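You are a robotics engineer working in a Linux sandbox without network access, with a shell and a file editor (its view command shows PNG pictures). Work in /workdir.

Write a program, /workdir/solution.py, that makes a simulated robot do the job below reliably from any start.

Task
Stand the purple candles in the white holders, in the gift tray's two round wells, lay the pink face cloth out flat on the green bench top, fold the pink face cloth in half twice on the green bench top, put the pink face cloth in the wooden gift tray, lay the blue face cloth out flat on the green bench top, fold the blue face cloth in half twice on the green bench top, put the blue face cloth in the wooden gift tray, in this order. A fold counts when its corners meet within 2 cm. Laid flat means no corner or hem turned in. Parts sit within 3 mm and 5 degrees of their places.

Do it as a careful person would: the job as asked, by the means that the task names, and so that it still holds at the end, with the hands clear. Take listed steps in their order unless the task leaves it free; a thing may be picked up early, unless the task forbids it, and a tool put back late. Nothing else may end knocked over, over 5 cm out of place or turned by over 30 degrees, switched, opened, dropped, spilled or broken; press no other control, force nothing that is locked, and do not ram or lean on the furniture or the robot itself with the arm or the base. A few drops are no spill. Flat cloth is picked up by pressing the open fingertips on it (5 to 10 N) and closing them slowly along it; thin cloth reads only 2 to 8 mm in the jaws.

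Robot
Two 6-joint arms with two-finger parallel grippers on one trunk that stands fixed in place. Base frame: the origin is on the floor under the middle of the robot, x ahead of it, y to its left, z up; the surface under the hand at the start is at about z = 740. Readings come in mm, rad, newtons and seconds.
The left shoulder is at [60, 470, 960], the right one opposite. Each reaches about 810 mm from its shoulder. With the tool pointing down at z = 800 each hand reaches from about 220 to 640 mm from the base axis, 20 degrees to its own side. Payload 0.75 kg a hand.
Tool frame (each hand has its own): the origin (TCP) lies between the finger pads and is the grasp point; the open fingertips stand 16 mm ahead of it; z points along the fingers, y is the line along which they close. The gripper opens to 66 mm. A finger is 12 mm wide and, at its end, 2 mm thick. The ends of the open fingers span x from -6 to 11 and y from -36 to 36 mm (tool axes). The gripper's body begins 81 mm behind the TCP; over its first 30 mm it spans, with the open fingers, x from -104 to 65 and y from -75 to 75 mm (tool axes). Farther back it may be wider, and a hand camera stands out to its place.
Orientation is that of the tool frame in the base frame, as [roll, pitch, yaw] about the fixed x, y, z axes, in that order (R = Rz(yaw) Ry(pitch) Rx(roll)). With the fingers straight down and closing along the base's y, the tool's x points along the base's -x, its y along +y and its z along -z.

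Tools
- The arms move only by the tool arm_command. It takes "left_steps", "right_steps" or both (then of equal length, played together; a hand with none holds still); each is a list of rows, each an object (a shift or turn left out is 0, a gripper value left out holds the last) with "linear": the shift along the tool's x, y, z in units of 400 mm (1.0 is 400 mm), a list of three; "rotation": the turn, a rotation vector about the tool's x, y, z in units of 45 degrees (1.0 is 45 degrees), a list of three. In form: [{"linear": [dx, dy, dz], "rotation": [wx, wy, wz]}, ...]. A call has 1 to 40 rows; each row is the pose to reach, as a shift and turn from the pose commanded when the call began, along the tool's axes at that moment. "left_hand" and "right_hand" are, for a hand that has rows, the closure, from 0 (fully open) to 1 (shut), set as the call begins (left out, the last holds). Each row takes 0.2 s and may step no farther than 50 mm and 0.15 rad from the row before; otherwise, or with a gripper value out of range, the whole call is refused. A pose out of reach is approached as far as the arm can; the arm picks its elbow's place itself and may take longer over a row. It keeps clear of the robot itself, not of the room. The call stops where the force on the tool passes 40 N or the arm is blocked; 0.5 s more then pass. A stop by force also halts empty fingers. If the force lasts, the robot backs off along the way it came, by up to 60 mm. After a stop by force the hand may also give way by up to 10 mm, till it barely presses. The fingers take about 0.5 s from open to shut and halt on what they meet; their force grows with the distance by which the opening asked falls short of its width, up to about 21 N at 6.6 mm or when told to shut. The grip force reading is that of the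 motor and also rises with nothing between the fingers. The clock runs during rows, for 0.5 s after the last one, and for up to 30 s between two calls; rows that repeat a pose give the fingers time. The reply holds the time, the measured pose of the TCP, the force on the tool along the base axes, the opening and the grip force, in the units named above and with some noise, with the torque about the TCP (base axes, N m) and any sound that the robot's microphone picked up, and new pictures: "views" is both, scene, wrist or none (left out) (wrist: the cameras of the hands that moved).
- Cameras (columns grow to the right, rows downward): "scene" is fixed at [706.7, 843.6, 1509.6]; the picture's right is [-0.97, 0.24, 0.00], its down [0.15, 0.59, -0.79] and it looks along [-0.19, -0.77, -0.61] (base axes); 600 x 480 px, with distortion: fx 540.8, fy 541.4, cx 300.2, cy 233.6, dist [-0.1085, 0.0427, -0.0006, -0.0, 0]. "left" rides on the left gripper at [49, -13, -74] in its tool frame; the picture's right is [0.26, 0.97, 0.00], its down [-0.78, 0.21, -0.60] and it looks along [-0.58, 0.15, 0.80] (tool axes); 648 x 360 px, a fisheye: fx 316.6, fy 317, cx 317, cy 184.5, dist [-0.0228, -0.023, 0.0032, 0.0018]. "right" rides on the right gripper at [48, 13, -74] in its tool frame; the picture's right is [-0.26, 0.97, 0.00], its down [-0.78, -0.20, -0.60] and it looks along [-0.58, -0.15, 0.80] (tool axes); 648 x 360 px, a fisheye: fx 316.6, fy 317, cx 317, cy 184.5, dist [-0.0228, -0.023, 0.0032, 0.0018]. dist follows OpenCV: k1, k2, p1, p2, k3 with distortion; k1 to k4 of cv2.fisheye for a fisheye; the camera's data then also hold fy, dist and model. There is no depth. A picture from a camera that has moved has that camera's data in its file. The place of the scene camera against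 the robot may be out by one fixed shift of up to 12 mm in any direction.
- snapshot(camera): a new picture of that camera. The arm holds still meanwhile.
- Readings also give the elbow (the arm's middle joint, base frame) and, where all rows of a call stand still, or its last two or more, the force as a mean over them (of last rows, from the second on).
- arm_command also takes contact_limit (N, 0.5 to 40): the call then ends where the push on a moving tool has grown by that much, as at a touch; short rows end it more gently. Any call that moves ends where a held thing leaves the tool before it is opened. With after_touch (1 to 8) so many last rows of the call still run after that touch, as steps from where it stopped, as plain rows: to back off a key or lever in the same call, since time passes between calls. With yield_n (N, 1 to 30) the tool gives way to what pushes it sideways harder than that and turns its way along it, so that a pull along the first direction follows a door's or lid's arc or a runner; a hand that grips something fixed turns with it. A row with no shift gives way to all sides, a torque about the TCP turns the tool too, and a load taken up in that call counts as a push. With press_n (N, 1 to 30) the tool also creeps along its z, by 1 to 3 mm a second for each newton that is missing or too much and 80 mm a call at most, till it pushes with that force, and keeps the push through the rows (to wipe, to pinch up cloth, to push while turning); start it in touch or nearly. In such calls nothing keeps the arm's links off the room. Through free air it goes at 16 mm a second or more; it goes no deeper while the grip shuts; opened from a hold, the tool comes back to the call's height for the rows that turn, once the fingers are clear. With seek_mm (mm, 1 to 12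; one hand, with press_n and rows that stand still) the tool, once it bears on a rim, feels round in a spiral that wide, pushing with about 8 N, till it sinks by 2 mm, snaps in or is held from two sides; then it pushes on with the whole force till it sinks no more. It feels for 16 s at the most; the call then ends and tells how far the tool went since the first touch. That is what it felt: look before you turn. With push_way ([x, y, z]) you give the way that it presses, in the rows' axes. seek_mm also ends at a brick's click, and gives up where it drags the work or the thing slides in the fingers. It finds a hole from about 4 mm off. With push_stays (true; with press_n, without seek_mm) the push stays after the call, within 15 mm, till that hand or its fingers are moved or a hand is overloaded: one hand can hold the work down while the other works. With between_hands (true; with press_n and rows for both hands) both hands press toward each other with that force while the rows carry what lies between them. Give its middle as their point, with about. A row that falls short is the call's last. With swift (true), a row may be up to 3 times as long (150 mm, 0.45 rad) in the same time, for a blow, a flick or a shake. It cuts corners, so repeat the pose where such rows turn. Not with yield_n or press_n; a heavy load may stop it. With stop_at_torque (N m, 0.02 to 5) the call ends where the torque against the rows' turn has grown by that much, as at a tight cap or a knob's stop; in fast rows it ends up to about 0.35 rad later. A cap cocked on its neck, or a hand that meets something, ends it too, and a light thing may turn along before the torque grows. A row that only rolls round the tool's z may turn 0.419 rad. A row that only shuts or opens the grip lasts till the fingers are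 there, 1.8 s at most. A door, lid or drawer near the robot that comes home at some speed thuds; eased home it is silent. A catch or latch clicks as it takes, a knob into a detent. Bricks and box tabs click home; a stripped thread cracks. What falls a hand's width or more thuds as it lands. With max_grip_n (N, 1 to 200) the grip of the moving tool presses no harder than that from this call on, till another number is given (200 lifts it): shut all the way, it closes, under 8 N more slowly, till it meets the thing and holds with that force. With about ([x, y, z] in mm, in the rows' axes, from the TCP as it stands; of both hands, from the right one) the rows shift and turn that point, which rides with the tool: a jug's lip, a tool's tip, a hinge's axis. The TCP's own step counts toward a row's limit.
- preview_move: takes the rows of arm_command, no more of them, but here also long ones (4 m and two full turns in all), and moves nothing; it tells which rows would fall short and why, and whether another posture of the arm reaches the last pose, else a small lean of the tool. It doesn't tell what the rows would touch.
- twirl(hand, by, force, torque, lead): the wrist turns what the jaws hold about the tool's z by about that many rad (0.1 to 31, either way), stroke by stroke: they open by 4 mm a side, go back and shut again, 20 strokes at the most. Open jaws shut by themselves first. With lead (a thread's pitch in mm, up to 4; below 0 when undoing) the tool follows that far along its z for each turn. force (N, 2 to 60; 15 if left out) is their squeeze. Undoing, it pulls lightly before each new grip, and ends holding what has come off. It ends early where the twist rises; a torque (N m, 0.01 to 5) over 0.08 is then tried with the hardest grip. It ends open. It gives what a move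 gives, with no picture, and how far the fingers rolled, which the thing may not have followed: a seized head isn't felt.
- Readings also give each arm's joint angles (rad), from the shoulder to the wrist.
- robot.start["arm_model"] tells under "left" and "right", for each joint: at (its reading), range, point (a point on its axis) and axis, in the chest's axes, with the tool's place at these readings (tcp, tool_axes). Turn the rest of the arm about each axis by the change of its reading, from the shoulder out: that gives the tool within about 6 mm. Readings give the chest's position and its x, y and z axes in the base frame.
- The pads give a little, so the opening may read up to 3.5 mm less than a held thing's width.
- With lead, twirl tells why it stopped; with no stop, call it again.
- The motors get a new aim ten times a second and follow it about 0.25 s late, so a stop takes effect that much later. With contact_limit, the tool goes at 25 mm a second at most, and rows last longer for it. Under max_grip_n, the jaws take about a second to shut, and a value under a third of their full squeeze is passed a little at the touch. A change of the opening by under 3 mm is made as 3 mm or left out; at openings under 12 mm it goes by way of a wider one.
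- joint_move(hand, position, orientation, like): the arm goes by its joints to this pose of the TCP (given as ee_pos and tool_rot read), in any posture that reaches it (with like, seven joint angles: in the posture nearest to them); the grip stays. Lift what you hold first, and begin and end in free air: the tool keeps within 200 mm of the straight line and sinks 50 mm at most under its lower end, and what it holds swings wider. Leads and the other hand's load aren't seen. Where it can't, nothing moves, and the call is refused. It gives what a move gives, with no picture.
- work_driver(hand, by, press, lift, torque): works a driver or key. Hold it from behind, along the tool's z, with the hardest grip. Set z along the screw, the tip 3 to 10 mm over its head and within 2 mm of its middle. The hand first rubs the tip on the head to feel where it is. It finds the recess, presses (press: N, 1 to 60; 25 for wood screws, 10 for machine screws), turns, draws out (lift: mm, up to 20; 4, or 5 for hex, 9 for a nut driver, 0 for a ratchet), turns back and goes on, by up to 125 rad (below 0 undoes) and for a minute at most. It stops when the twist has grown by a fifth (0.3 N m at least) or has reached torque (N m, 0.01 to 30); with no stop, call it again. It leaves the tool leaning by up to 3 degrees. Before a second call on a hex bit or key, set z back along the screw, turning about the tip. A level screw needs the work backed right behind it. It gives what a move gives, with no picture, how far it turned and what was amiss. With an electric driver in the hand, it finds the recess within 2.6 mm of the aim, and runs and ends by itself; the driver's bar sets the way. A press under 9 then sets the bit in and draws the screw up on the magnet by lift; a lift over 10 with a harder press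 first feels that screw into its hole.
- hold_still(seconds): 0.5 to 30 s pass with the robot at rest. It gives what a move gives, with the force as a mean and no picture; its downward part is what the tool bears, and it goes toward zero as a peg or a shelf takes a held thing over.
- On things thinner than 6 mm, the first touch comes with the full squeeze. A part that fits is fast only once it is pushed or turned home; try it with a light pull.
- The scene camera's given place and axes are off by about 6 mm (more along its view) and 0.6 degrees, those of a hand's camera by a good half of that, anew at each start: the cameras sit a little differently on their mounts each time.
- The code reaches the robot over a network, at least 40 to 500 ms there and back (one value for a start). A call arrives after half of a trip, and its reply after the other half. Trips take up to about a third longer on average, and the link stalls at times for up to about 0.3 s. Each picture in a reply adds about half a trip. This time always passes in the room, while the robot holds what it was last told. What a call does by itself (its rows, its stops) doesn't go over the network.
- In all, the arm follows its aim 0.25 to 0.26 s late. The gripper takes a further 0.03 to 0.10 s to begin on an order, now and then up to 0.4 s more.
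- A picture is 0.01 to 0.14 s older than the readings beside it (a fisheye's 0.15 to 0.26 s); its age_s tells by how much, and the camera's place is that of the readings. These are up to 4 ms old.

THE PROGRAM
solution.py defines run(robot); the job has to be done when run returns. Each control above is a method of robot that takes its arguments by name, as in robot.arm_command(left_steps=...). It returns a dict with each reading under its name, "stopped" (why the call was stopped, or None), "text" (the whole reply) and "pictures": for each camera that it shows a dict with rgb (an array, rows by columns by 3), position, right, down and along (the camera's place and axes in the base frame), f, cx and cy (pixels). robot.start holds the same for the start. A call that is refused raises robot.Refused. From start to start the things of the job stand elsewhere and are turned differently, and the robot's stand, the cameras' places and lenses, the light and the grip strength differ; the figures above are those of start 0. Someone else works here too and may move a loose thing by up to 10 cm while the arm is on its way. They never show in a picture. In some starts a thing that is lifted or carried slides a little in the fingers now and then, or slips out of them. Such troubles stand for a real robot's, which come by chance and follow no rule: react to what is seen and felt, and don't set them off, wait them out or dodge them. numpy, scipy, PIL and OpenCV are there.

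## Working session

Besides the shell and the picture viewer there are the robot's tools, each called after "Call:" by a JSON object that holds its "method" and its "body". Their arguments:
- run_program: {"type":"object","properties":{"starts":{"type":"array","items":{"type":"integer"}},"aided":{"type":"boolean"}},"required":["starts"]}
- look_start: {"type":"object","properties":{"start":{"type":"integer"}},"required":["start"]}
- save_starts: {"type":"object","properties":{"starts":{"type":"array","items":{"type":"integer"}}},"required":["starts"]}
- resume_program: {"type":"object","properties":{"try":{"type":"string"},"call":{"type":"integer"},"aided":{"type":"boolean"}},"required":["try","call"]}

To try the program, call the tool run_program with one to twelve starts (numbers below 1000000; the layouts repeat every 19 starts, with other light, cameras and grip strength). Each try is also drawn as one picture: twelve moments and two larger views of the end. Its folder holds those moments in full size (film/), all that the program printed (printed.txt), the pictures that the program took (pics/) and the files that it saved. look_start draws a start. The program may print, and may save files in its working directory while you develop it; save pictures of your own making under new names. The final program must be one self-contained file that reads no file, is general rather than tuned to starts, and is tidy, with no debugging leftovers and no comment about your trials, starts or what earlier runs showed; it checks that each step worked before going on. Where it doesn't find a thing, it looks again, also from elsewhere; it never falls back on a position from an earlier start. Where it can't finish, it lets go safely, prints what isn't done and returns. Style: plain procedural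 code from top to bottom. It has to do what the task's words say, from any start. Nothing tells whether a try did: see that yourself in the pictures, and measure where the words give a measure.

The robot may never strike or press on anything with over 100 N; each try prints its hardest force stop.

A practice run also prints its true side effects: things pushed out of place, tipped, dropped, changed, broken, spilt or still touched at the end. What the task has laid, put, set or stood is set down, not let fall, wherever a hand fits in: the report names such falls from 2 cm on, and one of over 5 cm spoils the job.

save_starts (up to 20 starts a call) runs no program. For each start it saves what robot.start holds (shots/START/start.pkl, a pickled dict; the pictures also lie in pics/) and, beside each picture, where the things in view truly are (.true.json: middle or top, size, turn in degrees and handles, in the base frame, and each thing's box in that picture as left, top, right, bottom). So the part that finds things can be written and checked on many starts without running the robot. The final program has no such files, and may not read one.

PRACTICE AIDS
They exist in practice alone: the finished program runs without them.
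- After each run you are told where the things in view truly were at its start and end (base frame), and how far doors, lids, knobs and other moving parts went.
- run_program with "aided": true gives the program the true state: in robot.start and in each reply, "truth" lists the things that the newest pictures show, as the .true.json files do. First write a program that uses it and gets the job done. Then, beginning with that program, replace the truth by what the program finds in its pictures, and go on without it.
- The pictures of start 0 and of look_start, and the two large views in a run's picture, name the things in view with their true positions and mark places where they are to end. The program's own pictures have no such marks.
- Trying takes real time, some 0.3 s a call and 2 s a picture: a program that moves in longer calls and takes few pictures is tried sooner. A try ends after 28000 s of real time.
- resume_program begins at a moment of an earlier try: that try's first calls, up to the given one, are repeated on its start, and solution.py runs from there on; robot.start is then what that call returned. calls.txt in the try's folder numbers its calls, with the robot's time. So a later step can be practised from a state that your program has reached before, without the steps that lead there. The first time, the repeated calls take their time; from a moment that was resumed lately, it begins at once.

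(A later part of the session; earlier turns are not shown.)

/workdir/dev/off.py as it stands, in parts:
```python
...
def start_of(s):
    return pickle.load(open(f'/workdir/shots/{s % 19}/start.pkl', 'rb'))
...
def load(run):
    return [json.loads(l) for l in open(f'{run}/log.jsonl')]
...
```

```bash
cd /workdir/dev && cat > mock.py <<'E'
"""dry run of cloth moves on an ideal robot without vision"""
import sys, json, numpy as np
NS={}; src=open('/workdir/solution.py').read().split('# ======== development only')[0]; exec(compile(src,'sol','exec'),NS)
from scipy.spatial.transform import Rotation
from off import start_of, load
import traceback as _tb
NS.update(dbg=lambda *a:None,tell=lambda *a:None,_CLK=[0],_tb=_tb)
class Bot:
    def __init__(s,start): s.start=start; s.r={k:v for k,v in start.items() if k!='pictures'}; s.t=0; s.Refused=Exception
    def hold_still(s,seconds): return s.r
    def arm_command(s,**k):
        s.r=dict(s.r,stopped=None)
        for h in ('left','right'):
            if h+'_steps' in k:
                rows=k[h+'_steps']; assert 1<=len(rows)<=40
                a=np.array([[0]*6]+[r['linear']+r['rotation'] for r in rows]); d=np.diff(a,axis=0)
                assert np.linalg.norm(d[:,:3],axis=1).max()*400<50,'step'; 
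                q=Rotation.from_rotvec(a[:,3:]*np.pi/4); assert (q[:-1].inv()*q[1:]).magnitude().max()<0.15,'turn'
                R=NS['rig'][h]['sent_axes']; s.r[h+'_ee_pos']=np.array(s.r[h+'_ee_pos'])+R@a[-1,:3]*400
                s.r[h+'_tool_rot']=(Rotation.from_matrix(R)*q[-1]*Rotation.from_matrix(R).inv()*Rotation.from_euler('xyz',s.r[h+'_tool_rot'])).as_euler('xyz')
                if h+'_hand' in k: s.r[h+'_width']=max(3.0,66*(1-k[h+'_hand']))
                n=len(rows)
        s.t+=0.2*n+0.8
        return s.r
def setup(run='029_start1',n=111):
    e=load('/workdir/runs/'+run)[n]; bot=Bot(start_of(int(run.split('start')[1]))); NS['set_up'](bot)
    NS['world'].update(tray=np.array(e['world']['tray']),bench=np.array(e['world']['bench']),filled=['candle']*2,eye=np.array([700,800,1500.]))
    NS['picture']=lambda *a:{}; NS['sight_hold']=lambda *a,**k:True; NS['PLAY']=NS['PLAY']*0
    old=NS['move']
    def move(paths,*a,**k):
        for h,ps in paths.items():
            for p in ps:
                w=NS['wrist_offset'](h,*NS['as_read'](h,p))
                if np.linalg.norm(w)>600: print('   far',h,p.round(2),np.linalg.norm(w).round(),_tb.extract_stack()[-3].name,_tb.extract_stack()[-4].name)
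        return old(paths,*a,**k)
    NS['move']=move
    return bot
sh=lambda m,s:{'middle':np.array(m,float),'axes':np.eye(2),'sides':np.array(s,float),'misfit':5}
if __name__=='__main__':
    for run,n in (('029_start1',111),('029_start8',156)):
        bot=setup(run,n); g=NS; g['RNG'][0]=np.random.default_rng(0); y=g['work_line']()
        for k in range(5):
            g['pick_variants'](); t=bot.t; g['park']()
            r=[g['fold_once']('pink',sh([411,y],[257,257]))]; g['park'](); g['check_views']('pink',sh([385,y],[129,265]),1); g['park'](['right'])
            r+=[g['fold_again']('pink',sh([385,y],[129,265]))]; p=g['rig']['left']['pose'].round(); g['park'](); g['check_views']('pink',sh([385,p[1]+70],[132,132]),2,'right')
            r+=[g['put_in_tray']('pink',sh([385,p[1]+70],[132,132]))]; g['park'](); m=g['from_tray']([106,0,0])[:2]; g['check_views']('pink',sh(m,[132,132]),3,'right'); g['take_out']('pink',sh(m,[132,132]))
            print(g['V'],r,p[:2],round(bot.t-t))
E
python3 mock.py 2>&1 | cut -c1-200 | head -50
```

```text
{'pinch': 'B', 'f1': 'B', 'f2': 'B', 't': 'A', 'inset2': 36.0, 'inset3': 48.0, 's2': 'A', 's3': 'A'} [True, True, True] [341.  36.] 145
{'pinch': 'B', 'f1': 'B', 'f2': 'B', 't': 'B', 'inset2': 56.0, 'inset3': 90.0, 's2': 'B', 's3': 'B'} [True, True, True] [361.  51.] 138
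{'pinch': 'B', 'f1': 'C', 'f2': 'A', 't': 'B', 'inset2': 36.0, 'inset3': 90.0, 's2': 'B', 's3': 'A'} [True, True, True] [340.  60.] 148
{'pinch': 'A', 'f1': 'C', 'f2': 'B', 't': 'B', 'inset2': 56.0, 'inset3': 48.0, 's2': 'A', 's3': 'A'} [True, True, True] [361.  51.] 151
{'pinch': 'A', 'f1': 'A', 'f2': 'A', 't': 'A', 'inset2': 36.0, 'inset3': 48.0, 's2': 'A', 's3': 'A'} [True, True, True] [340.  60.] 147
{'pinch': 'B', 'f1': 'B', 'f2': 'B', 't': 'A', 'inset2': 36.0, 'inset3': 48.0, 's2': 'A', 's3': 'A'} [True, True, True] [341.  36.] 144
{'pinch': 'B', 'f1': 'B', 'f2': 'B', 't': 'B', 'inset2': 56.0, 'inset3': 90.0, 's2': 'B', 's3': 'B'} [True, True, True] [361.  51.] 137
{'pinch': 'B', 'f1': 'C', 'f2': 'A', 't': 'B', 'inset2': 36.0, 'inset3': 90.0, 's2': 'B', 's3': 'A'} [True, True, True] [340.  60.] 147
{'pinch': 'A', 'f1': 'C', 'f2': 'B', 't': 'B', 'inset2': 56.0, 'inset3': 48.0, 's2': 'A', 's3': 'A'} [True, True, True] [361.  51.] 149
{'pinch': 'A', 'f1': 'A', 'f2': 'A', 't': 'A', 'inset2': 36.0, 'inset3': 48.0, 's2': 'A', 's3': 'A'} [True, True, True] [340.  60.] 146
```

Call:
{"method": "run_program", "body": {"starts": [20,21,23,24,26,27,28,29,31,32,35,36], "aided": true}}

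```text
start 20: the program ran to its end; ended at 35 s after 14 calls; force stops 0; side effects: none; picture: runs/031_start20/film.png
truly, at the start (base frame, mm): white votive holder middle [304.0, 125.0, 764.0], turned 178.0 degrees; purple votive candle middle [358.0, -108.0, 774.0], turned 140.0 degrees; white votive holder middle [469.0, -126.0, 764.0], turned -1.0 degrees; purple votive candle middle [313.0, -25.0, 774.0], turned -24.0 degrees; pink face cloth middle [372.0, 292.0, 758.0], its own corners [[366.0, 367.0, 743.0], [330.0, 258.0, 743.0], [375.0, 246.0, 754.0], [463.0, 382.0, 743.0]], 40% lying open; green bench top top [599.0, -5.0, 740.0], turned -90.0 degrees; wooden gift tray top [526.0, -290.0, 745.0], turned -90.0 degrees; blue face cloth middle [604.0, 311.0, 766.0], its own corners [[610.0, 375.0, 743.0], [606.0, 272.0, 743.0], [566.0, 199.0, 747.0], [657.0, 304.0, 768.0]], 25% lying open; wooden gift tray middle [494.0, -290.0, 757.0], turned -90.0 degrees; lantern knob middle [359.0, 490.0, 754.0], turned 90.0 degrees
truly, at the end (base frame, mm): purple votive candle middle [358.0, -108.0, 774.0], turned 140.0 degrees; white votive holder middle [469.0, -126.0, 764.0], turned -1.0 degrees; purple votive candle middle [313.0, -25.0, 774.0], turned -24.0 degrees; pink face cloth middle [372.0, 292.0, 758.0], its own corners [[366.0, 367.0, 743.0], [330.0, 258.0, 743.0], [375.0, 246.0, 754.0], [463.0, 382.0, 743.0]], 40% lying open; green bench top top [599.0, -5.0, 740.0], turned -90.0 degrees; wooden gift tray top [526.0, -290.0, 745.0], turned -90.0 degrees; blue face cloth middle [604.0, 311.0, 766.0], its own corners [[610.0, 375.0, 743.0], [606.0, 272.0, 743.0], [566.0, 199.0, 747.0], [657.0, 304.0, 768.0]], 25%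 lying open; lantern knob middle [359.0, 490.0, 754.0], turned 90.0 degrees; cream pillar candle middle [359.0, 565.0, 778.0], turned -90.0 degrees; brass candle cup middle [359.0, 645.0, 756.0], turned -90.0 degrees; wooden gift tray middle [494.0, -290.0, 757.0], turned -90.0 degrees; lantern roof middle [519.0, 555.0, 776.0], turned -90.0 degrees; red t-shirt middle [505.0, -638.0, 771.0], its own corners (two of the hem, then the upper outer ends) [[434.0, -640.0, 741.0], [496.0, -639.0, 742.0], [534.0, -734.0, 741.0], [447.0, -558.0, 746.0]], the middle of its top edge [588.0, -636.0, 743.0], 19% lying open
Traceback (most recent call last):
  File "solution.py", line 1714, in run
    _run(_Proxy(robot))
    ~~~~^^^^^^^^^^^^^^^
  File "solution.py", line 1614, in run
    stand_candles()
    ~~~~~~~~~~~~~^^
  File "solution.py", line 934, in stand_candles
    stand_part(kind, index)
    ~~~~~~~~~~^^^^^^^^^^^^^
  File "solution.py", line 927, in stand_part
    raise GiveUp('a %s could not be stood in its place' % kind)
<run_path>.GiveUp: a holder could not be stood in its place

real 53 s

start 21: the program ran to its end; ended at 1559 s after 635 calls; force stops 1, the hardest at 40 N; side effects: none; picture: runs/031_start21/film.png
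truly, at the start (base frame, mm): white votive holder middle [308.0, 42.0, 764.0], turned 18.0 degrees; purple votive candle middle [405.0, 85.0, 774.0], turned -106.0 degrees; white votive holder middle [488.0, 143.0, 764.0], turned 86.0 degrees; purple votive candle middle [314.0, 142.0, 774.0], turned -60.0 degrees; pink face cloth middle [415.0, 354.0, 757.0], its own corners [[428.0, 440.0, 743.0], [383.0, 326.0, 743.0], [424.0, 343.0, 773.0], [509.0, 442.0, 743.0]], 39% lying open; green bench top top [599.0, 95.0, 740.0], turned -90.0 degrees; wooden gift tray top [526.0, -190.0, 745.0], turned -90.0 degrees; blue face cloth middle [601.0, 400.0, 767.0], its own corners [[591.0, 471.0, 743.0], [598.0, 367.0, 743.0], [560.0, 294.0, 743.0], [654.0, 396.0, 772.0]], 20% lying open; wooden gift tray middle [494.0, -190.0, 757.0], turned -90.0 degrees
truly, at the end (base frame, mm): white votive holder middle [330.0, -231.0, 769.0], turned -48.0 degrees; purple votive candle middle [331.0, -231.0, 785.0], turned -178.0 degrees; white votive holder middle [331.0, -146.0, 769.0], turned 12.0 degrees; purple votive candle middle [331.0, -146.0, 785.0], turned -132.0 degrees; pink face cloth middle [609.0, -198.0, 759.0], its own corners [[555.0, -261.0, 754.0], [543.0, -261.0, 749.0], [562.0, -261.0, 766.0], [555.0, -263.0, 759.0]], 26% lying open; green bench top top [599.0, 95.0, 740.0], turned -90.0 degrees; wooden gift tray top [526.0, -190.0, 745.0], turned -90.0 degrees; blue face cloth middle [477.0, -190.0, 762.0], its own corners [[400.0, -242.0, 756.0], [466.0, -253.0, 750.0], [500.0, -271.0, 754.0], [399.0, -240.0, 750.0]], 26% lying open; lantern knob middle [359.0, 590.0, 754.0], turned 90.0 degrees; cream pillar candle middle [359.0, 665.0, 778.0], turned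 -90.0 degrees; red t-shirt middle [505.0, -538.0, 771.0], its own corners (two of the hem, then the upper outer ends) [[434.0, -540.0, 741.0], [496.0, -539.0, 742.0], [534.0, -634.0, 741.0], [447.0, -458.0, 746.0]], the middle of its top edge [588.0, -536.0, 743.0], 19% lying open; brass candle cup middle [359.0, 745.0, 756.0], turned -90.0 degrees; wooden gift tray middle [494.0, -190.0, 757.0], turned -90.0 degrees; lantern roof middle [519.0, 655.0, 776.0], turned -90.0 degrees
real 3837 s

start 23: the program ran to its end; ended at 1609 s after 582 calls; force stops 6, the hardest at 48 N; side effects: none; picture: runs/031_start23/film.png
truly, at the start (base frame, mm): white votive holder middle [529.0, 68.0, 764.0], turned 55.0 degrees; purple votive candle middle [318.0, 16.0, 774.0], turned 157.0 degrees; white votive holder middle [398.0, 24.0, 764.0], turned 4.0 degrees; purple votive candle middle [416.0, 100.0, 774.0], turned -147.0 degrees; pink face cloth middle [383.0, 331.0, 757.0], its own corners [[393.0, 430.0, 743.0], [345.0, 317.0, 743.0], [405.0, 319.0, 754.0], [492.0, 414.0, 743.0]], 43% lying open; green bench top top [599.0, 95.0, 740.0], turned -90.0 degrees; wooden gift tray top [526.0, -190.0, 745.0], turned -90.0 degrees; blue face cloth middle [620.0, 393.0, 767.0], its own corners [[615.0, 468.0, 743.0], [615.0, 367.0, 744.0], [583.0, 284.0, 743.0], [678.0, 379.0, 767.0]], 20% lying open; wooden gift tray middle [494.0, -190.0, 757.0], turned -90.0 degrees; lantern knob middle [359.0, 590.0, 754.0], turned 90.0 degrees
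truly, at the end (base frame, mm): white votive holder middle [331.0, -147.0, 769.0], turned -15.0 degrees; purple votive candle middle [331.0, -232.0, 785.0], turned 95.0 degrees; white votive holder middle [331.0, -232.0, 769.0], turned -46.0 degrees; purple votive candle middle [331.0, -147.0, 785.0], turned 144.0 degrees; pink face cloth middle [596.0, -178.0, 759.0], its own corners [[560.0, -257.0, 771.0], [559.0, -263.0, 749.0], [557.0, -240.0, 751.0], [489.0, -173.0, 748.0]], 31% lying open; green bench top top [599.0, 95.0, 740.0], turned -90.0 degrees; wooden gift tray top [526.0, -190.0, 745.0], turned -90.0 degrees; blue face cloth middle [411.0, 192.0, 759.0], its own corners [[327.0, 170.0, 749.0], [452.0, 139.0, 743.0], [369.0, 109.0, 745.0], [353.0, 291.0, 743.0]], 32% lying open; lantern knob middle [359.0, 590.0, 754.0], turned 90.0 degrees; cream pillar candle middle [359.0, 665.0, 778.0], turned -90.0 degrees; red t-shirt middle [505.0, -538.0, 771.0], its own corners (two of the hem, then the upper outer ends) [[434.0, -540.0, 741.0], [496.0, -539.0, 742.0], [534.0, -634.0, 741.0], [447.0, -458.0, 746.0]], the middle of its top edge [588.0, -536.0, 743.0], 19% lying open; brass candle cup middle [359.0, 745.0, 756.0], turned -90.0 degrees; lantern roof middle [519.0, 655.0, 776.0], turned -90.0 degrees; wooden gift tray middle [494.0, -190.0, 757.0], turned -90.0 degrees
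real 3934 s

start 24: the program ran to its end; ended at 1618 s after 555 calls; force stops 0; side effects: none; picture: runs/031_start24/film.png
truly, at the start (base frame, mm): white votive holder middle [306.0, 31.0, 764.0], turned 41.0 degrees; purple votive candle middle [371.0, 124.0, 774.0], turned -75.0 degrees; white votive holder middle [413.0, -148.0, 764.0], turned 163.0 degrees; purple votive candle middle [307.0, 127.0, 774.0], turned 167.0 degrees; pink face cloth middle [385.0, 288.0, 757.0], its own corners [[363.0, 370.0, 743.0], [357.0, 247.0, 742.0], [399.0, 262.0, 782.0], [455.0, 393.0, 743.0]], 43% lying open; green bench top top [599.0, -5.0, 740.0], turned -90.0 degrees; wooden gift tray top [526.0, -290.0, 745.0], turned -90.0 degrees; blue face cloth middle [623.0, 292.0, 767.0], its own corners [[606.0, 364.0, 745.0], [620.0, 266.0, 744.0], [599.0, 188.0, 743.0], [684.0, 288.0, 747.0]], 20% lying open; wooden gift tray middle [494.0, -290.0, 757.0], turned -90.0 degrees; lantern knob middle [359.0, 490.0, 754.0], turned 90.0 degrees; cream pillar candle middle [359.0, 565.0, 778.0], turned -90.0 degrees
truly, at the end (base frame, mm): white votive holder middle [329.0, -245.0, 769.0], turned -16.0 degrees; purple votive candle middle [329.0, -331.0, 785.0], turned -150.0 degrees; white votive holder middle [329.0, -331.0, 769.0], turned 103.0 degrees; purple votive candle middle [329.0, -244.0, 785.0], turned 103.0 degrees; pink face cloth middle [616.0, -296.0, 757.0], its own corners [[556.0, -341.0, 768.0], [550.0, -351.0, 755.0], [569.0, -371.0, 765.0], [563.0, -364.0, 748.0]], 29% lying open; green bench top top [599.0, -5.0, 740.0], turned -90.0 degrees; wooden gift tray top [526.0, -289.0, 745.0], turned -90.0 degrees; blue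 face cloth middle [475.0, -281.0, 759.0], its own corners [[446.0, -356.0, 751.0], [465.0, -362.0, 752.0], [413.0, -343.0, 748.0], [406.0, -331.0, 749.0]], 28% lying open; lantern knob middle [359.0, 490.0, 754.0], turned 90.0 degrees; cream pillar candle middle [359.0, 565.0, 778.0], turned -90.0 degrees; brass candle cup middle [359.0, 645.0, 756.0], turned -90.0 degrees; wooden gift tray middle [494.0, -289.0, 757.0], turned -90.0 degrees; lantern roof middle [519.0, 555.0, 776.0], turned -90.0 degrees; red t-shirt middle [505.0, -638.0, 771.0], its own corners (two of the hem, then the upper outer ends) [[434.0, -640.0, 741.0], [496.0, -639.0, 742.0], [534.0, -734.0, 741.0], [447.0, -558.0, 746.0]], the middle of its top edge [588.0, -636.0, 743.0], 19% lying open
real 3389 s

start 26: the program ran to its end; ended at 1610 s after 575 calls; force stops 0; side effects: none; picture: runs/031_start26/film.png
truly, at the start (base frame, mm): white votive holder middle [493.0, -34.0, 764.0], turned -106.0 degrees; purple votive candle middle [366.0, 35.0, 774.0], turned 170.0 degrees; white votive holder middle [429.0, -115.0, 764.0], turned 17.0 degrees; purple votive candle middle [355.0, -38.0, 774.0], turned -47.0 degrees; pink face cloth middle [356.0, 275.0, 758.0], its own corners [[360.0, 367.0, 743.0], [318.0, 262.0, 746.0], [381.0, 261.0, 773.0], [443.0, 375.0, 743.0]], 41% lying open; green bench top top [599.0, -5.0, 740.0], turned -90.0 degrees; wooden gift tray top [526.0, -290.0, 745.0], turned -90.0 degrees; blue face cloth middle [557.0, 210.0, 760.0], its own corners [[585.0, 278.0, 744.0], [563.0, 182.0, 744.0], [497.0, 119.0, 743.0], [487.0, 204.0, 760.0]], 29% lying open; wooden gift tray middle [494.0, -290.0, 757.0], turned -90.0 degrees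; lantern knob middle [359.0, 490.0, 754.0], turned 90.0 degrees
truly, at the end (base frame, mm): white votive holder middle [334.0, -250.0, 769.0], turned -158.0 degrees; purple votive candle middle [335.0, -250.0, 785.0], turned 106.0 degrees; white votive holder middle [334.0, -334.0, 769.0], turned -26.0 degrees; purple votive candle middle [334.0, -334.0, 785.0], turned -102.0 degrees; pink face cloth middle [606.0, -261.0, 762.0], its own corners [[553.0, -341.0, 749.0], [576.0, -342.0, 751.0], [519.0, -178.0, 751.0], [547.0, -326.0, 748.0]], 33% lying open; green bench top top [599.0, -5.0, 740.0], turned -90.0 degrees; wooden gift tray top [530.0, -290.0, 745.0], turned -90.0 degrees; blue face cloth middle [470.0, -285.0, 760.0], its own corners [[432.0, -358.0, 748.0], [404.0, -341.0, 762.0], [418.0, -355.0, 758.0], [440.0, -361.0, 758.0]], 27% lying open; lantern knob middle [359.0, 490.0, 754.0], turned 90.0 degrees; cream pillar candle middle [359.0, 565.0, 778.0], turned -90.0 degrees; brass candle cup middle [359.0, 645.0, 756.0], turned -90.0 degrees; wooden gift tray middle [498.0, -290.0, 757.0], turned -90.0 degrees; lantern roof middle [519.0, 555.0, 776.0], turned -90.0 degrees; red t-shirt middle [505.0, -638.0, 771.0], its own corners (two of the hem, then the upper outer ends) [[434.0, -640.0, 741.0], [496.0, -639.0, 742.0], [534.0, -734.0, 741.0], [447.0, -558.0, 746.0]], the middle of its top edge [588.0, -636.0, 743.0], 19% lying open
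real 3326 s

start 27: the program ran to its end; ended at 1544 s after 627 calls; force stops 7, the hardest at 48 N; side effects: none; picture: runs/031_start27/film.png
truly, at the start (base frame, mm): white votive holder middle [508.0, 120.0, 764.0], turned 3.0 degrees; purple votive candle middle [339.0, -38.0, 774.0], turned 49.0 degrees; white votive holder middle [412.0, 111.0, 764.0], turned 64.0 degrees; purple votive candle middle [297.0, 133.0, 774.0], turned -159.0 degrees; pink face cloth middle [376.0, 382.0, 756.0], its own corners [[361.0, 460.0, 743.0], [344.0, 351.0, 743.0], [393.0, 391.0, 750.0], [450.0, 504.0, 743.0]], 44% lying open; green bench top top [599.0, 95.0, 740.0], turned -90.0 degrees; wooden gift tray top [526.0, -190.0, 745.0], turned -90.0 degrees; blue face cloth middle [640.0, 322.0, 763.0], its own corners [[615.0, 389.0, 743.0], [658.0, 297.0, 742.0], [671.0, 209.0, 747.0], [691.0, 340.0, 778.0]], 25% lying open; wooden gift tray middle [494.0, -190.0, 757.0], turned -90.0 degrees; lantern knob middle [359.0, 590.0, 754.0], turned 90.0 degrees; cream pillar candle middle [359.0, 665.0, 778.0], turned -90.0 degrees; lantern roof middle [519.0, 655.0, 776.0], turned -90.0 degrees
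truly, at the end (base frame, mm): white votive holder middle [331.0, -237.0, 769.0], turned -79.0 degrees; purple votive candle middle [332.0, -237.0, 785.0], turned -8.0 degrees; white votive holder middle [330.0, -152.0, 769.0], turned -14.0 degrees; purple votive candle middle [331.0, -152.0, 785.0], turned 132.0 degrees; pink face cloth middle [611.0, -177.0, 761.0], its own corners [[559.0, -243.0, 761.0], [555.0, -230.0, 763.0], [579.0, -257.0, 750.0], [590.0, -262.0, 752.0]], 26% lying open; green bench top top [599.0, 95.0, 740.0], turned -90.0 degrees; wooden gift tray top [526.0, -193.0, 745.0], turned -89.0 degrees; blue face cloth middle [452.0, -183.0, 760.0], its own corners [[414.0, -248.0, 780.0], [403.0, -245.0, 776.0], [399.0, -259.0, 762.0], [396.0, -235.0, 783.0]], 26% lying open; lantern knob middle [359.0, 590.0, 754.0], turned 90.0 degrees; red t-shirt middle [505.0, -538.0, 771.0], its own corners (two of the hem, then the upper outer ends) [[435.0, -539.0, 741.0], [496.0, -539.0, 742.0], [534.0, -634.0, 741.0], [447.0, -458.0, 746.0]], the middle of its top edge [588.0, -536.0, 743.0], 19% lying open; cream pillar candle middle [359.0, 665.0, 778.0], turned -90.0 degrees; wooden gift tray middle [494.0, -193.0, 757.0], turned -89.0 degrees; brass candle cup middle [359.0, 745.0, 756.0], turned -90.0 degrees; lantern roof middle [519.0, 655.0, 776.0], turned -90.0 degrees
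real 3868 s

start 28: the program ran to its end; ended at 1612 s after 631 calls; force stops 6, the hardest at 40 N; side effects: none; picture: runs/031_start28/film.png
truly, at the start (base frame, mm): white votive holder middle [455.0, 72.0, 764.0], turned -135.0 degrees; purple votive candle middle [401.0, 185.0, 774.0], turned 7.0 degrees; white votive holder middle [320.0, -53.0, 764.0], turned 85.0 degrees; purple votive candle middle [331.0, 159.0, 774.0], turned -97.0 degrees; pink face cloth middle [344.0, 350.0, 757.0], its own corners [[336.0, 443.0, 743.0], [309.0, 329.0, 743.0], [357.0, 350.0, 753.0], [433.0, 457.0, 743.0]], 41% lying open; green bench top top [599.0, 95.0, 740.0], turned -90.0 degrees; wooden gift tray top [526.0, -190.0, 745.0], turned -90.0 degrees; blue face cloth middle [536.0, 380.0, 767.0], its own corners [[522.0, 455.0, 743.0], [535.0, 355.0, 744.0], [508.0, 274.0, 743.0], [596.0, 365.0, 771.0]], 21% lying open; lantern knob middle [359.0, 590.0, 754.0], turned 90.0 degrees; wooden gift tray middle [494.0, -190.0, 757.0], turned -90.0 degrees; lantern roof middle [519.0, 655.0, 776.0], turned -90.0 degrees; cream pillar candle middle [359.0, 665.0, 778.0], turned -90.0 degrees
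truly, at the end (base frame, mm): white votive holder middle [328.0, -147.0, 769.0], turned 154.0 degrees; purple votive candle middle [328.0, -148.0, 785.0], turned -82.0 degrees; white votive holder middle [330.0, -232.0, 769.0], turned 15.0 degrees; purple votive candle middle [330.0, -231.0, 785.0], turned 173.0 degrees; pink face cloth middle [325.0, 154.0, 752.0], its own corners [[257.0, 120.0, 743.0], [263.0, 101.0, 743.0], [258.0, 91.0, 745.0], [252.0, 100.0, 761.0]], 28% lying open; green bench top top [599.0, 95.0, 740.0], turned -90.0 degrees; wooden gift tray top [526.0, -190.0, 745.0], turned -90.0 degrees; blue face cloth middle [371.0, 74.0, 755.0], its own corners [[284.0, -47.0, 747.0], [307.0, -34.0, 755.0], [355.0, 210.0, 773.0], [305.0, 198.0, 771.0]], 55% lying open; lantern knob middle [359.0, 590.0, 754.0], turned 90.0 degrees; cream pillar candle middle [359.0, 665.0, 778.0], turned -90.0 degrees; red t-shirt middle [505.0, -538.0, 771.0], its own corners (two of the hem, then the upper outer ends) [[434.0, -540.0, 741.0], [496.0, -539.0, 742.0], [534.0, -634.0, 741.0], [447.0, -458.0, 746.0]], the middle of its top edge [588.0, -536.0, 743.0], 19% lying open; brass candle cup middle [359.0, 745.0, 756.0], turned -90.0 degrees; lantern roof middle [519.0, 655.0, 776.0], turned -90.0 degrees; wooden gift tray middle [494.0, -190.0, 757.0], turned -90.0 degrees
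real 3757 s

start 29: the program ran to its end; ended at 1430 s after 528 calls; force stops 1, the hardest at 40 N; side effects: none; picture: runs/031_start29/film.png
truly, at the start (base frame, mm): white votive holder middle [519.0, 174.0, 764.0], turned -175.0 degrees; purple votive candle middle [508.0, 54.0, 774.0], turned 124.0 degrees; white votive holder middle [326.0, -73.0, 764.0], turned 160.0 degrees; purple votive candle middle [313.0, 164.0, 774.0], turned -113.0 degrees; pink face cloth middle [397.0, 334.0, 757.0], its own corners [[397.0, 430.0, 743.0], [354.0, 312.0, 743.0], [409.0, 326.0, 773.0], [492.0, 419.0, 743.0]], 40% lying open; green bench top top [599.0, 45.0, 740.0], turned -90.0 degrees; wooden gift tray top [526.0, -240.0, 745.0], turned -90.0 degrees; blue face cloth middle [597.0, 275.0, 766.0], its own corners [[602.0, 346.0, 743.0], [591.0, 242.0, 743.0], [563.0, 161.0, 743.0], [652.0, 270.0, 761.0]], 22% lying open; wooden gift tray middle [494.0, -240.0, 757.0], turned -90.0 degrees
truly, at the end (base frame, mm): white votive holder middle [329.0, -196.0, 769.0], turned 55.0 degrees; purple votive candle middle [330.0, -197.0, 785.0], turned 78.0 degrees; white votive holder middle [330.0, -280.0, 769.0], turned 103.0 degrees; purple votive candle middle [330.0, -279.0, 785.0], turned 169.0 degrees; pink face cloth middle [615.0, -222.0, 760.0], its own corners [[577.0, -296.0, 748.0], [530.0, -235.0, 748.0], [564.0, -294.0, 760.0], [576.0, -302.0, 754.0]], 28% lying open; green bench top top [599.0, 45.0, 740.0], turned -90.0 degrees; wooden gift tray top [527.0, -240.0, 745.0], turned -90.0 degrees; blue face cloth middle [437.0, -230.0, 758.0], its own corners [[382.0, -286.0, 768.0], [386.0, -288.0, 748.0], [385.0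, -289.0, 753.0], [378.0, -294.0, 758.0]], 26% lying open; lantern knob middle [359.0, 540.0, 754.0], turned 90.0 degrees; cream pillar candle middle [359.0, 615.0, 778.0], turned -90.0 degrees; red t-shirt middle [505.0, -588.0, 771.0], its own corners (two of the hem, then the upper outer ends) [[434.0, -590.0, 741.0], [496.0, -589.0, 742.0], [534.0, -684.0, 741.0], [447.0, -508.0, 746.0]], the middle of its top edge [588.0, -586.0, 743.0], 19% lying open; brass candle cup middle [359.0, 695.0, 756.0], turned -90.0 degrees; wooden gift tray middle [495.0, -239.0, 757.0], turned -90.0 degrees; lantern roof middle [519.0, 605.0, 776.0], turned -90.0 degrees
real 3509 s

start 31: the program ran to its end; ended at 1620 s after 554 calls; force stops 0; side effects: none; picture: runs/031_start31/film.png
truly, at the start (base frame, mm): white votive holder middle [300.0, -34.0, 764.0], turned 62.0 degrees; purple votive candle middle [393.0, -145.0, 774.0], turned 133.0 degrees; white votive holder middle [524.0, -158.0, 764.0], turned -60.0 degrees; purple votive candle middle [424.0, -11.0, 774.0], turned -58.0 degrees; pink face cloth middle [387.0, 244.0, 755.0], its own corners [[368.0, 318.0, 743.0], [358.0, 207.0, 743.0], [418.0, 258.0, 750.0], [443.0, 375.0, 743.0]], 44% lying open; green bench top top [599.0, -55.0, 740.0], turned -90.0 degrees; wooden gift tray top [526.0, -340.0, 745.0], turned -90.0 degrees; blue face cloth middle [614.0, 178.0, 764.0], its own corners [[624.0, 246.0, 743.0], [615.0, 145.0, 743.0], [576.0, 66.0, 747.0], [670.0, 175.0, 765.0]], 24% lying open; wooden gift tray middle [494.0, -340.0, 757.0], turned -90.0 degrees; lantern knob middle [359.0, 440.0, 754.0], turned 90.0 degrees; cream pillar candle middle [359.0, 515.0, 778.0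], turned -90.0 degrees
truly, at the end (base frame, mm): white votive holder middle [330.0, -298.0, 769.0], turned 0.0 degrees; purple votive candle middle [330.0, -387.0, 789.0], turned 92.0 degrees; white votive holder middle [329.0, -384.0, 772.0], turned -91.0 degrees; purple votive candle middle [331.0, -299.0, 785.0], turned -109.0 degrees; pink face cloth middle [434.0, 39.0, 752.0], its own corners [[357.0, 23.0, 743.0], [559.0, -33.0, 743.0], [454.0, 168.0, 743.0], [428.0, 114.0, 753.0]], 47% lying open; green bench top top [599.0, -55.0, 740.0], turned -90.0 degrees; wooden gift tray top [526.0, -340.0, 745.0], turned -90.0 degrees; blue face cloth middle [418.0, -32.0, 752.0], its own corners [[290.0, -160.0, 748.0], [304.0, 94.0, 747.0], [531.0, 103.0, 743.0], [548.0, -154.0, 743.0]], 95% lying open; cream pillar candle middle [359.0, 515.0, 778.0], turned -90.0 degrees; lantern knob middle [359.0, 440.0, 754.0], turned 90.0 degrees; brass candle cup middle [359.0, 595.0, 756.0], turned -90.0 degrees; wooden gift tray middle [494.0, -340.0, 757.0], turned -90.0 degrees; lantern roof middle [519.0, 505.0, 776.0], turned -90.0 degrees; red t-shirt middle [505.0, -688.0, 771.0], its own corners (two of the hem, then the upper outer ends) [[434.0, -690.0, 741.0], [496.0, -689.0, 742.0], [534.0, -784.0, 741.0], [447.0, -608.0, 746.0]], the middle of its top edge [588.0, -686.0, 743.0], 19% lying open
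real 3893 s

start 32: the program ran to its end; ended at 1635 s after 541 calls; force stops 0; side effects: none; picture: runs/031_start32/film.png
truly, at the start (base frame, mm): white votive holder middle [372.0, -47.0, 764.0], turned 134.0 degrees; purple votive candle middle [284.0, 117.0, 774.0], turned 56.0 degrees; white votive holder middle [300.0, -143.0, 764.0], turned 2.0 degrees; purple votive candle middle [484.0, 147.0, 774.0], turned -111.0 degrees; pink face cloth middle [402.0, 294.0, 755.0], its own corners [[393.0, 386.0, 743.0], [358.0, 265.0, 743.0], [465.0, 160.0, 743.0], [492.0, 406.0, 743.0]], 53% lying open; green bench top top [599.0, -5.0, 740.0], turned -90.0 degrees; wooden gift tray top [526.0, -290.0, 745.0], turned -90.0 degrees; blue face cloth middle [622.0, 258.0, 767.0], its own corners [[622.0, 326.0, 743.0], [619.0, 224.0, 743.0], [587.0, 146.0, 743.0], [673.0, 263.0, 763.0]], 22% lying open; lantern knob middle [359.0, 490.0, 754.0], turned 90.0 degrees; cream pillar candle middle [359.0, 565.0, 778.0], turned -90.0 degrees; wooden gift tray middle [494.0, -290.0, 757.0], turned -90.0 degrees
truly, at the end (base frame, mm): white votive holder middle [331.0, -247.0, 769.0], turned 80.0 degrees; purple votive candle middle [331.0, -247.0, 785.0], turned -10.0 degrees; white votive holder middle [330.0, -333.0, 769.0], turned -52.0 degrees; purple votive candle middle [331.0, -333.0, 785.0], turned 176.0 degrees; pink face cloth middle [397.0, -117.0, 755.0], its own corners [[456.0, -184.0, 746.0], [408.0, 37.0, 743.0], [383.0, -154.0, 766.0], [325.0, -169.0, 743.0]], 34% lying open; green bench top top [599.0, -5.0, 740.0], turned -90.0 degrees; wooden gift tray top [527.0, -290.0, 745.0], turned -90.0 degrees; blue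 face cloth middle [401.0, -33.0, 751.0], its own corners [[533.0, 90.0, 744.0], [276.0, 89.0, 750.0], [282.0, -162.0, 747.0], [507.0, -167.0, 743.0]], 94% lying open; lantern knob middle [359.0, 490.0, 754.0], turned 90.0 degrees; cream pillar candle middle [359.0, 565.0, 778.0], turned -90.0 degrees; brass candle cup middle [359.0, 645.0, 756.0], turned -90.0 degrees; lantern roof middle [519.0, 555.0, 776.0], turned -90.0 degrees; wooden gift tray middle [495.0, -290.0, 757.0], turned -90.0 degrees; red t-shirt middle [505.0, -638.0, 771.0], its own corners (two of the hem, then the upper outer ends) [[434.0, -640.0, 741.0], [496.0, -639.0, 742.0], [534.0, -734.0, 741.0], [447.0, -558.0, 746.0]], the middle of its top edge [588.0, -636.0, 743.0], 19% lying open
real 4063 s

start 35: the program ran to its end; ended at 8 s after 4 calls; force stops 0; side effects: none; picture: runs/031_start35/film.png
truly, at the start (base frame, mm): white votive holder middle [338.0, 57.0, 764.0], turned 52.0 degrees; purple votive candle middle [510.0, 112.0, 774.0], turned -19.0 degrees; white votive holder middle [384.0, -31.0, 764.0], turned 87.0 degrees; purple votive candle middle [429.0, 201.0, 774.0], turned -79.0 degrees; pink face cloth middle [363.0, 393.0, 755.0], its own corners [[363.0, 477.0, 743.0], [320.0, 363.0, 743.0], [416.0, 256.0, 743.0], [463.0, 499.0, 743.0]], 54% lying open; green bench top top [599.0, 95.0, 740.0], turned -90.0 degrees; wooden gift tray top [526.0, -190.0, 745.0], turned -90.0 degrees; blue face cloth middle [582.0, 364.0, 768.0], its own corners [[601.0, 438.0, 745.0], [569.0, 343.0, 745.0], [511.0, 282.0, 743.0], [624.0, 326.0, 771.0]], 20% lying open; wooden gift tray middle [494.0, -190.0, 757.0], turned -90.0 degrees; lantern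 knob middle [359.0, 590.0, 754.0], turned 90.0 degrees; cream pillar candle middle [359.0, 665.0, 778.0], turned -90.0 degrees; lantern roof middle [519.0, 655.0, 776.0], turned -90.0 degrees
truly, at the end (base frame, mm): white votive holder middle [338.0, 57.0, 764.0], turned 52.0 degrees; purple votive candle middle [510.0, 112.0, 774.0], turned -19.0 degrees; white votive holder middle [384.0, -31.0, 764.0], turned 87.0 degrees; purple votive candle middle [429.0, 201.0, 774.0], turned -79.0 degrees; pink face cloth middle [363.0, 393.0, 755.0], its own corners [[363.0, 477.0, 743.0], [320.0, 363.0, 743.0], [416.0, 256.0, 743.0], [463.0, 499.0, 743.0]], 54% lying open; green bench top top [599.0, 95.0, 740.0], turned -90.0 degrees; wooden gift tray top [526.0, -190.0, 745.0], turned -90.0 degrees; blue face cloth middle [582.0, 364.0, 768.0], its own corners [[601.0, 438.0, 745.0], [569.0, 343.0, 745.0], [511.0, 282.0, 743.0], [624.0, 326.0, 771.0]], 20% lying open; lantern knob middle [359.0, 590.0, 754.0], turned 90.0 degrees; cream pillar candle middle [359.0, 665.0, 778.0], turned -90.0 degrees; red t-shirt middle [505.0, -538.0, 771.0], its own corners (two of the hem, then the upper outer ends) [[434.0, -540.0, 741.0], [496.0, -539.0, 742.0], [534.0, -634.0, 741.0], [447.0, -458.0, 746.0]], the middle of its top edge [588.0, -536.0, 743.0], 19% lying open; brass candle cup middle [359.0, 745.0, 756.0], turned -90.0 degrees; lantern roof middle [519.0, 655.0, 776.0], turned -90.0 degrees; wooden gift tray middle [494.0, -190.0, 757.0], turned -90.0 degrees
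Traceback (most recent call last):
  File "solution.py", line 1714, in run
    _run(_Proxy(robot))
    ~~~~^^^^^^^^^^^^^^^
  File "solution.py", line 1613, in run
    survey()
    ~~~~~~^^
  File "solution.py", line 634, in survey
    raise GiveUp('the green bench or the tray is not in view')
<run_path>.GiveUp: the green bench or the tray is not in view

real 17 s

start 36: the program ran to its end; ended at 265 s after 143 calls; force stops 0; side effects: none; picture: runs/031_start36/film.png
truly, at the start (base frame, mm): white votive holder middle [315.0, 69.0, 764.0], turned 60.0 degrees; purple votive candle middle [393.0, 123.0, 774.0], turned -20.0 degrees; white votive holder middle [423.0, -70.0, 764.0], turned -92.0 degrees; purple votive candle middle [511.0, 41.0, 774.0], turned 150.0 degrees; pink face cloth middle [355.0, 257.0, 759.0], its own corners [[367.0, 346.0, 743.0], [315.0, 248.0, 743.0], [373.0, 248.0, 764.0], [450.0, 345.0, 743.0]], 39% lying open; green bench top top [599.0, -5.0, 740.0], turned -90.0 degrees; wooden gift tray top [526.0, -290.0, 745.0], turned -90.0 degrees; blue face cloth middle [594.0, 289.0, 766.0], its own corners [[612.0, 362.0, 745.0], [577.0, 269.0, 744.0], [516.0, 211.0, 743.0], [653.0, 259.0, 743.0]], 21% lying open; lantern knob middle [359.0, 490.0, 754.0], turned 90.0 degrees; wooden gift tray middle [494.0, -290.0, 757.0], turned -90.0 degrees; cream pillar candle middle [359.0, 565.0, 778.0], turned -90.0 degrees; lantern roof middle [519.0, 555.0, 776.0], turned -90.0 degrees
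truly, at the end (base frame, mm): white votive holder middle [315.0, 69.0, 764.0], turned 60.0 degrees; purple votive candle middle [393.0, 123.0, 774.0], turned -20.0 degrees; white votive holder middle [439.0, -71.0, 764.0], turned -88.0 degrees; purple votive candle middle [511.0, 41.0, 774.0], turned 150.0 degrees; pink face cloth middle [355.0, 257.0, 759.0], its own corners [[367.0, 346.0, 743.0], [315.0, 248.0, 743.0], [373.0, 248.0, 764.0], [450.0, 345.0, 743.0]], 39% lying open; green bench top top [599.0, -5.0, 740.0], turned -90.0 degrees; wooden gift tray top [526.0, -290.0, 745.0], turned -90.0 degrees; blue face cloth middle [594.0, 289.0, 766.0], its own corners [[612.0, 362.0, 745.0], [577.0, 269.0, 744.0], [516.0, 211.0, 743.0], [653.0, 259.0, 743.0]], 21% lying open; wooden gift tray middle [494.0, -290.0, 757.0], turned -90.0 degrees; cream pillar candle middle [359.0, 565.0, 778.0], turned -90.0 degrees; lantern knob middle [359.0, 490.0, 754.0], turned 90.0 degrees; lantern roof middle [519.0, 555.0, 776.0], turned -90.0 degrees
Traceback (most recent call last):
  File "solution.py", line 1714, in run
    _run(_Proxy(robot))
    ~~~~^^^^^^^^^^^^^^^
  File "solution.py", line 1614, in run
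    stand_candles()
    ~~~~~~~~~~~~~^^
  File "solution.py", line 934, in stand_candles
    stand_part(kind, index)
    ~~~~~~~~~~^^^^^^^^^^^^^
  File "solution.py", line 927, in stand_part
    raise GiveUp('a %s could not be stood in its place' % kind)
<run_path>.GiveUp: a holder could not be stood in its place

real 383 s
```

```bash
cd /workdir; ls; wc -l src/*.py dev/x2.py solution.py; ls runs | tail -15; cat build.sh
```

```text
__pycache__
build.sh
dev
last.sh
pics
runs
sheet.py
shots
solution.py
src
src_029
start0
tools_sheet.py
view
    52 src/p0_head.py
   243 src/p1_motion.py
   306 src/p2_vision.py
   335 src/p3_parts.py
   128 src/p4_seecloth.py
   464 src/p5_cloth.py
    96 dev/x2.py
  1717 solution.py
  3341 total
029_start8
029_start9
030_start1
031_start20
031_start21
031_start23
031_start24
031_start26
031_start27
031_start28
031_start29
031_start31
031_start32
031_start35
031_start36
#!/bin/bash
# usage: build.sh experiment.py [run call]   (dev build with logging)
cd /workdir; cat src/p*.py $1 dev/wrap.py > solution.py
if [ -n "$2" ]; then python3 - "$2" "$3" >> solution.py <<'PY'
import sys, json, pickle
run, n = 'runs/' + sys.argv[1], int(sys.argv[2])
L = [json.loads(l) for l in open(run + '/log.jsonl')]
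e = [x for x in L[:n + 1] if 'rig' in x][-1]
s = int(run.split('start')[1].split('_')[0])
model = e['rig']['left'].get('model') and {h: e['rig'][h]['model'] for h in ('left', 'right')} or pickle.load(open(f'shots/{s % 19}/start.pkl', 'rb'))['arm_model']
print('STATE = ' + repr({'rig': e['rig'], 'world': e['world'], 'model': model}))
PY
fi
python3 -m py_compile solution.py && date
```

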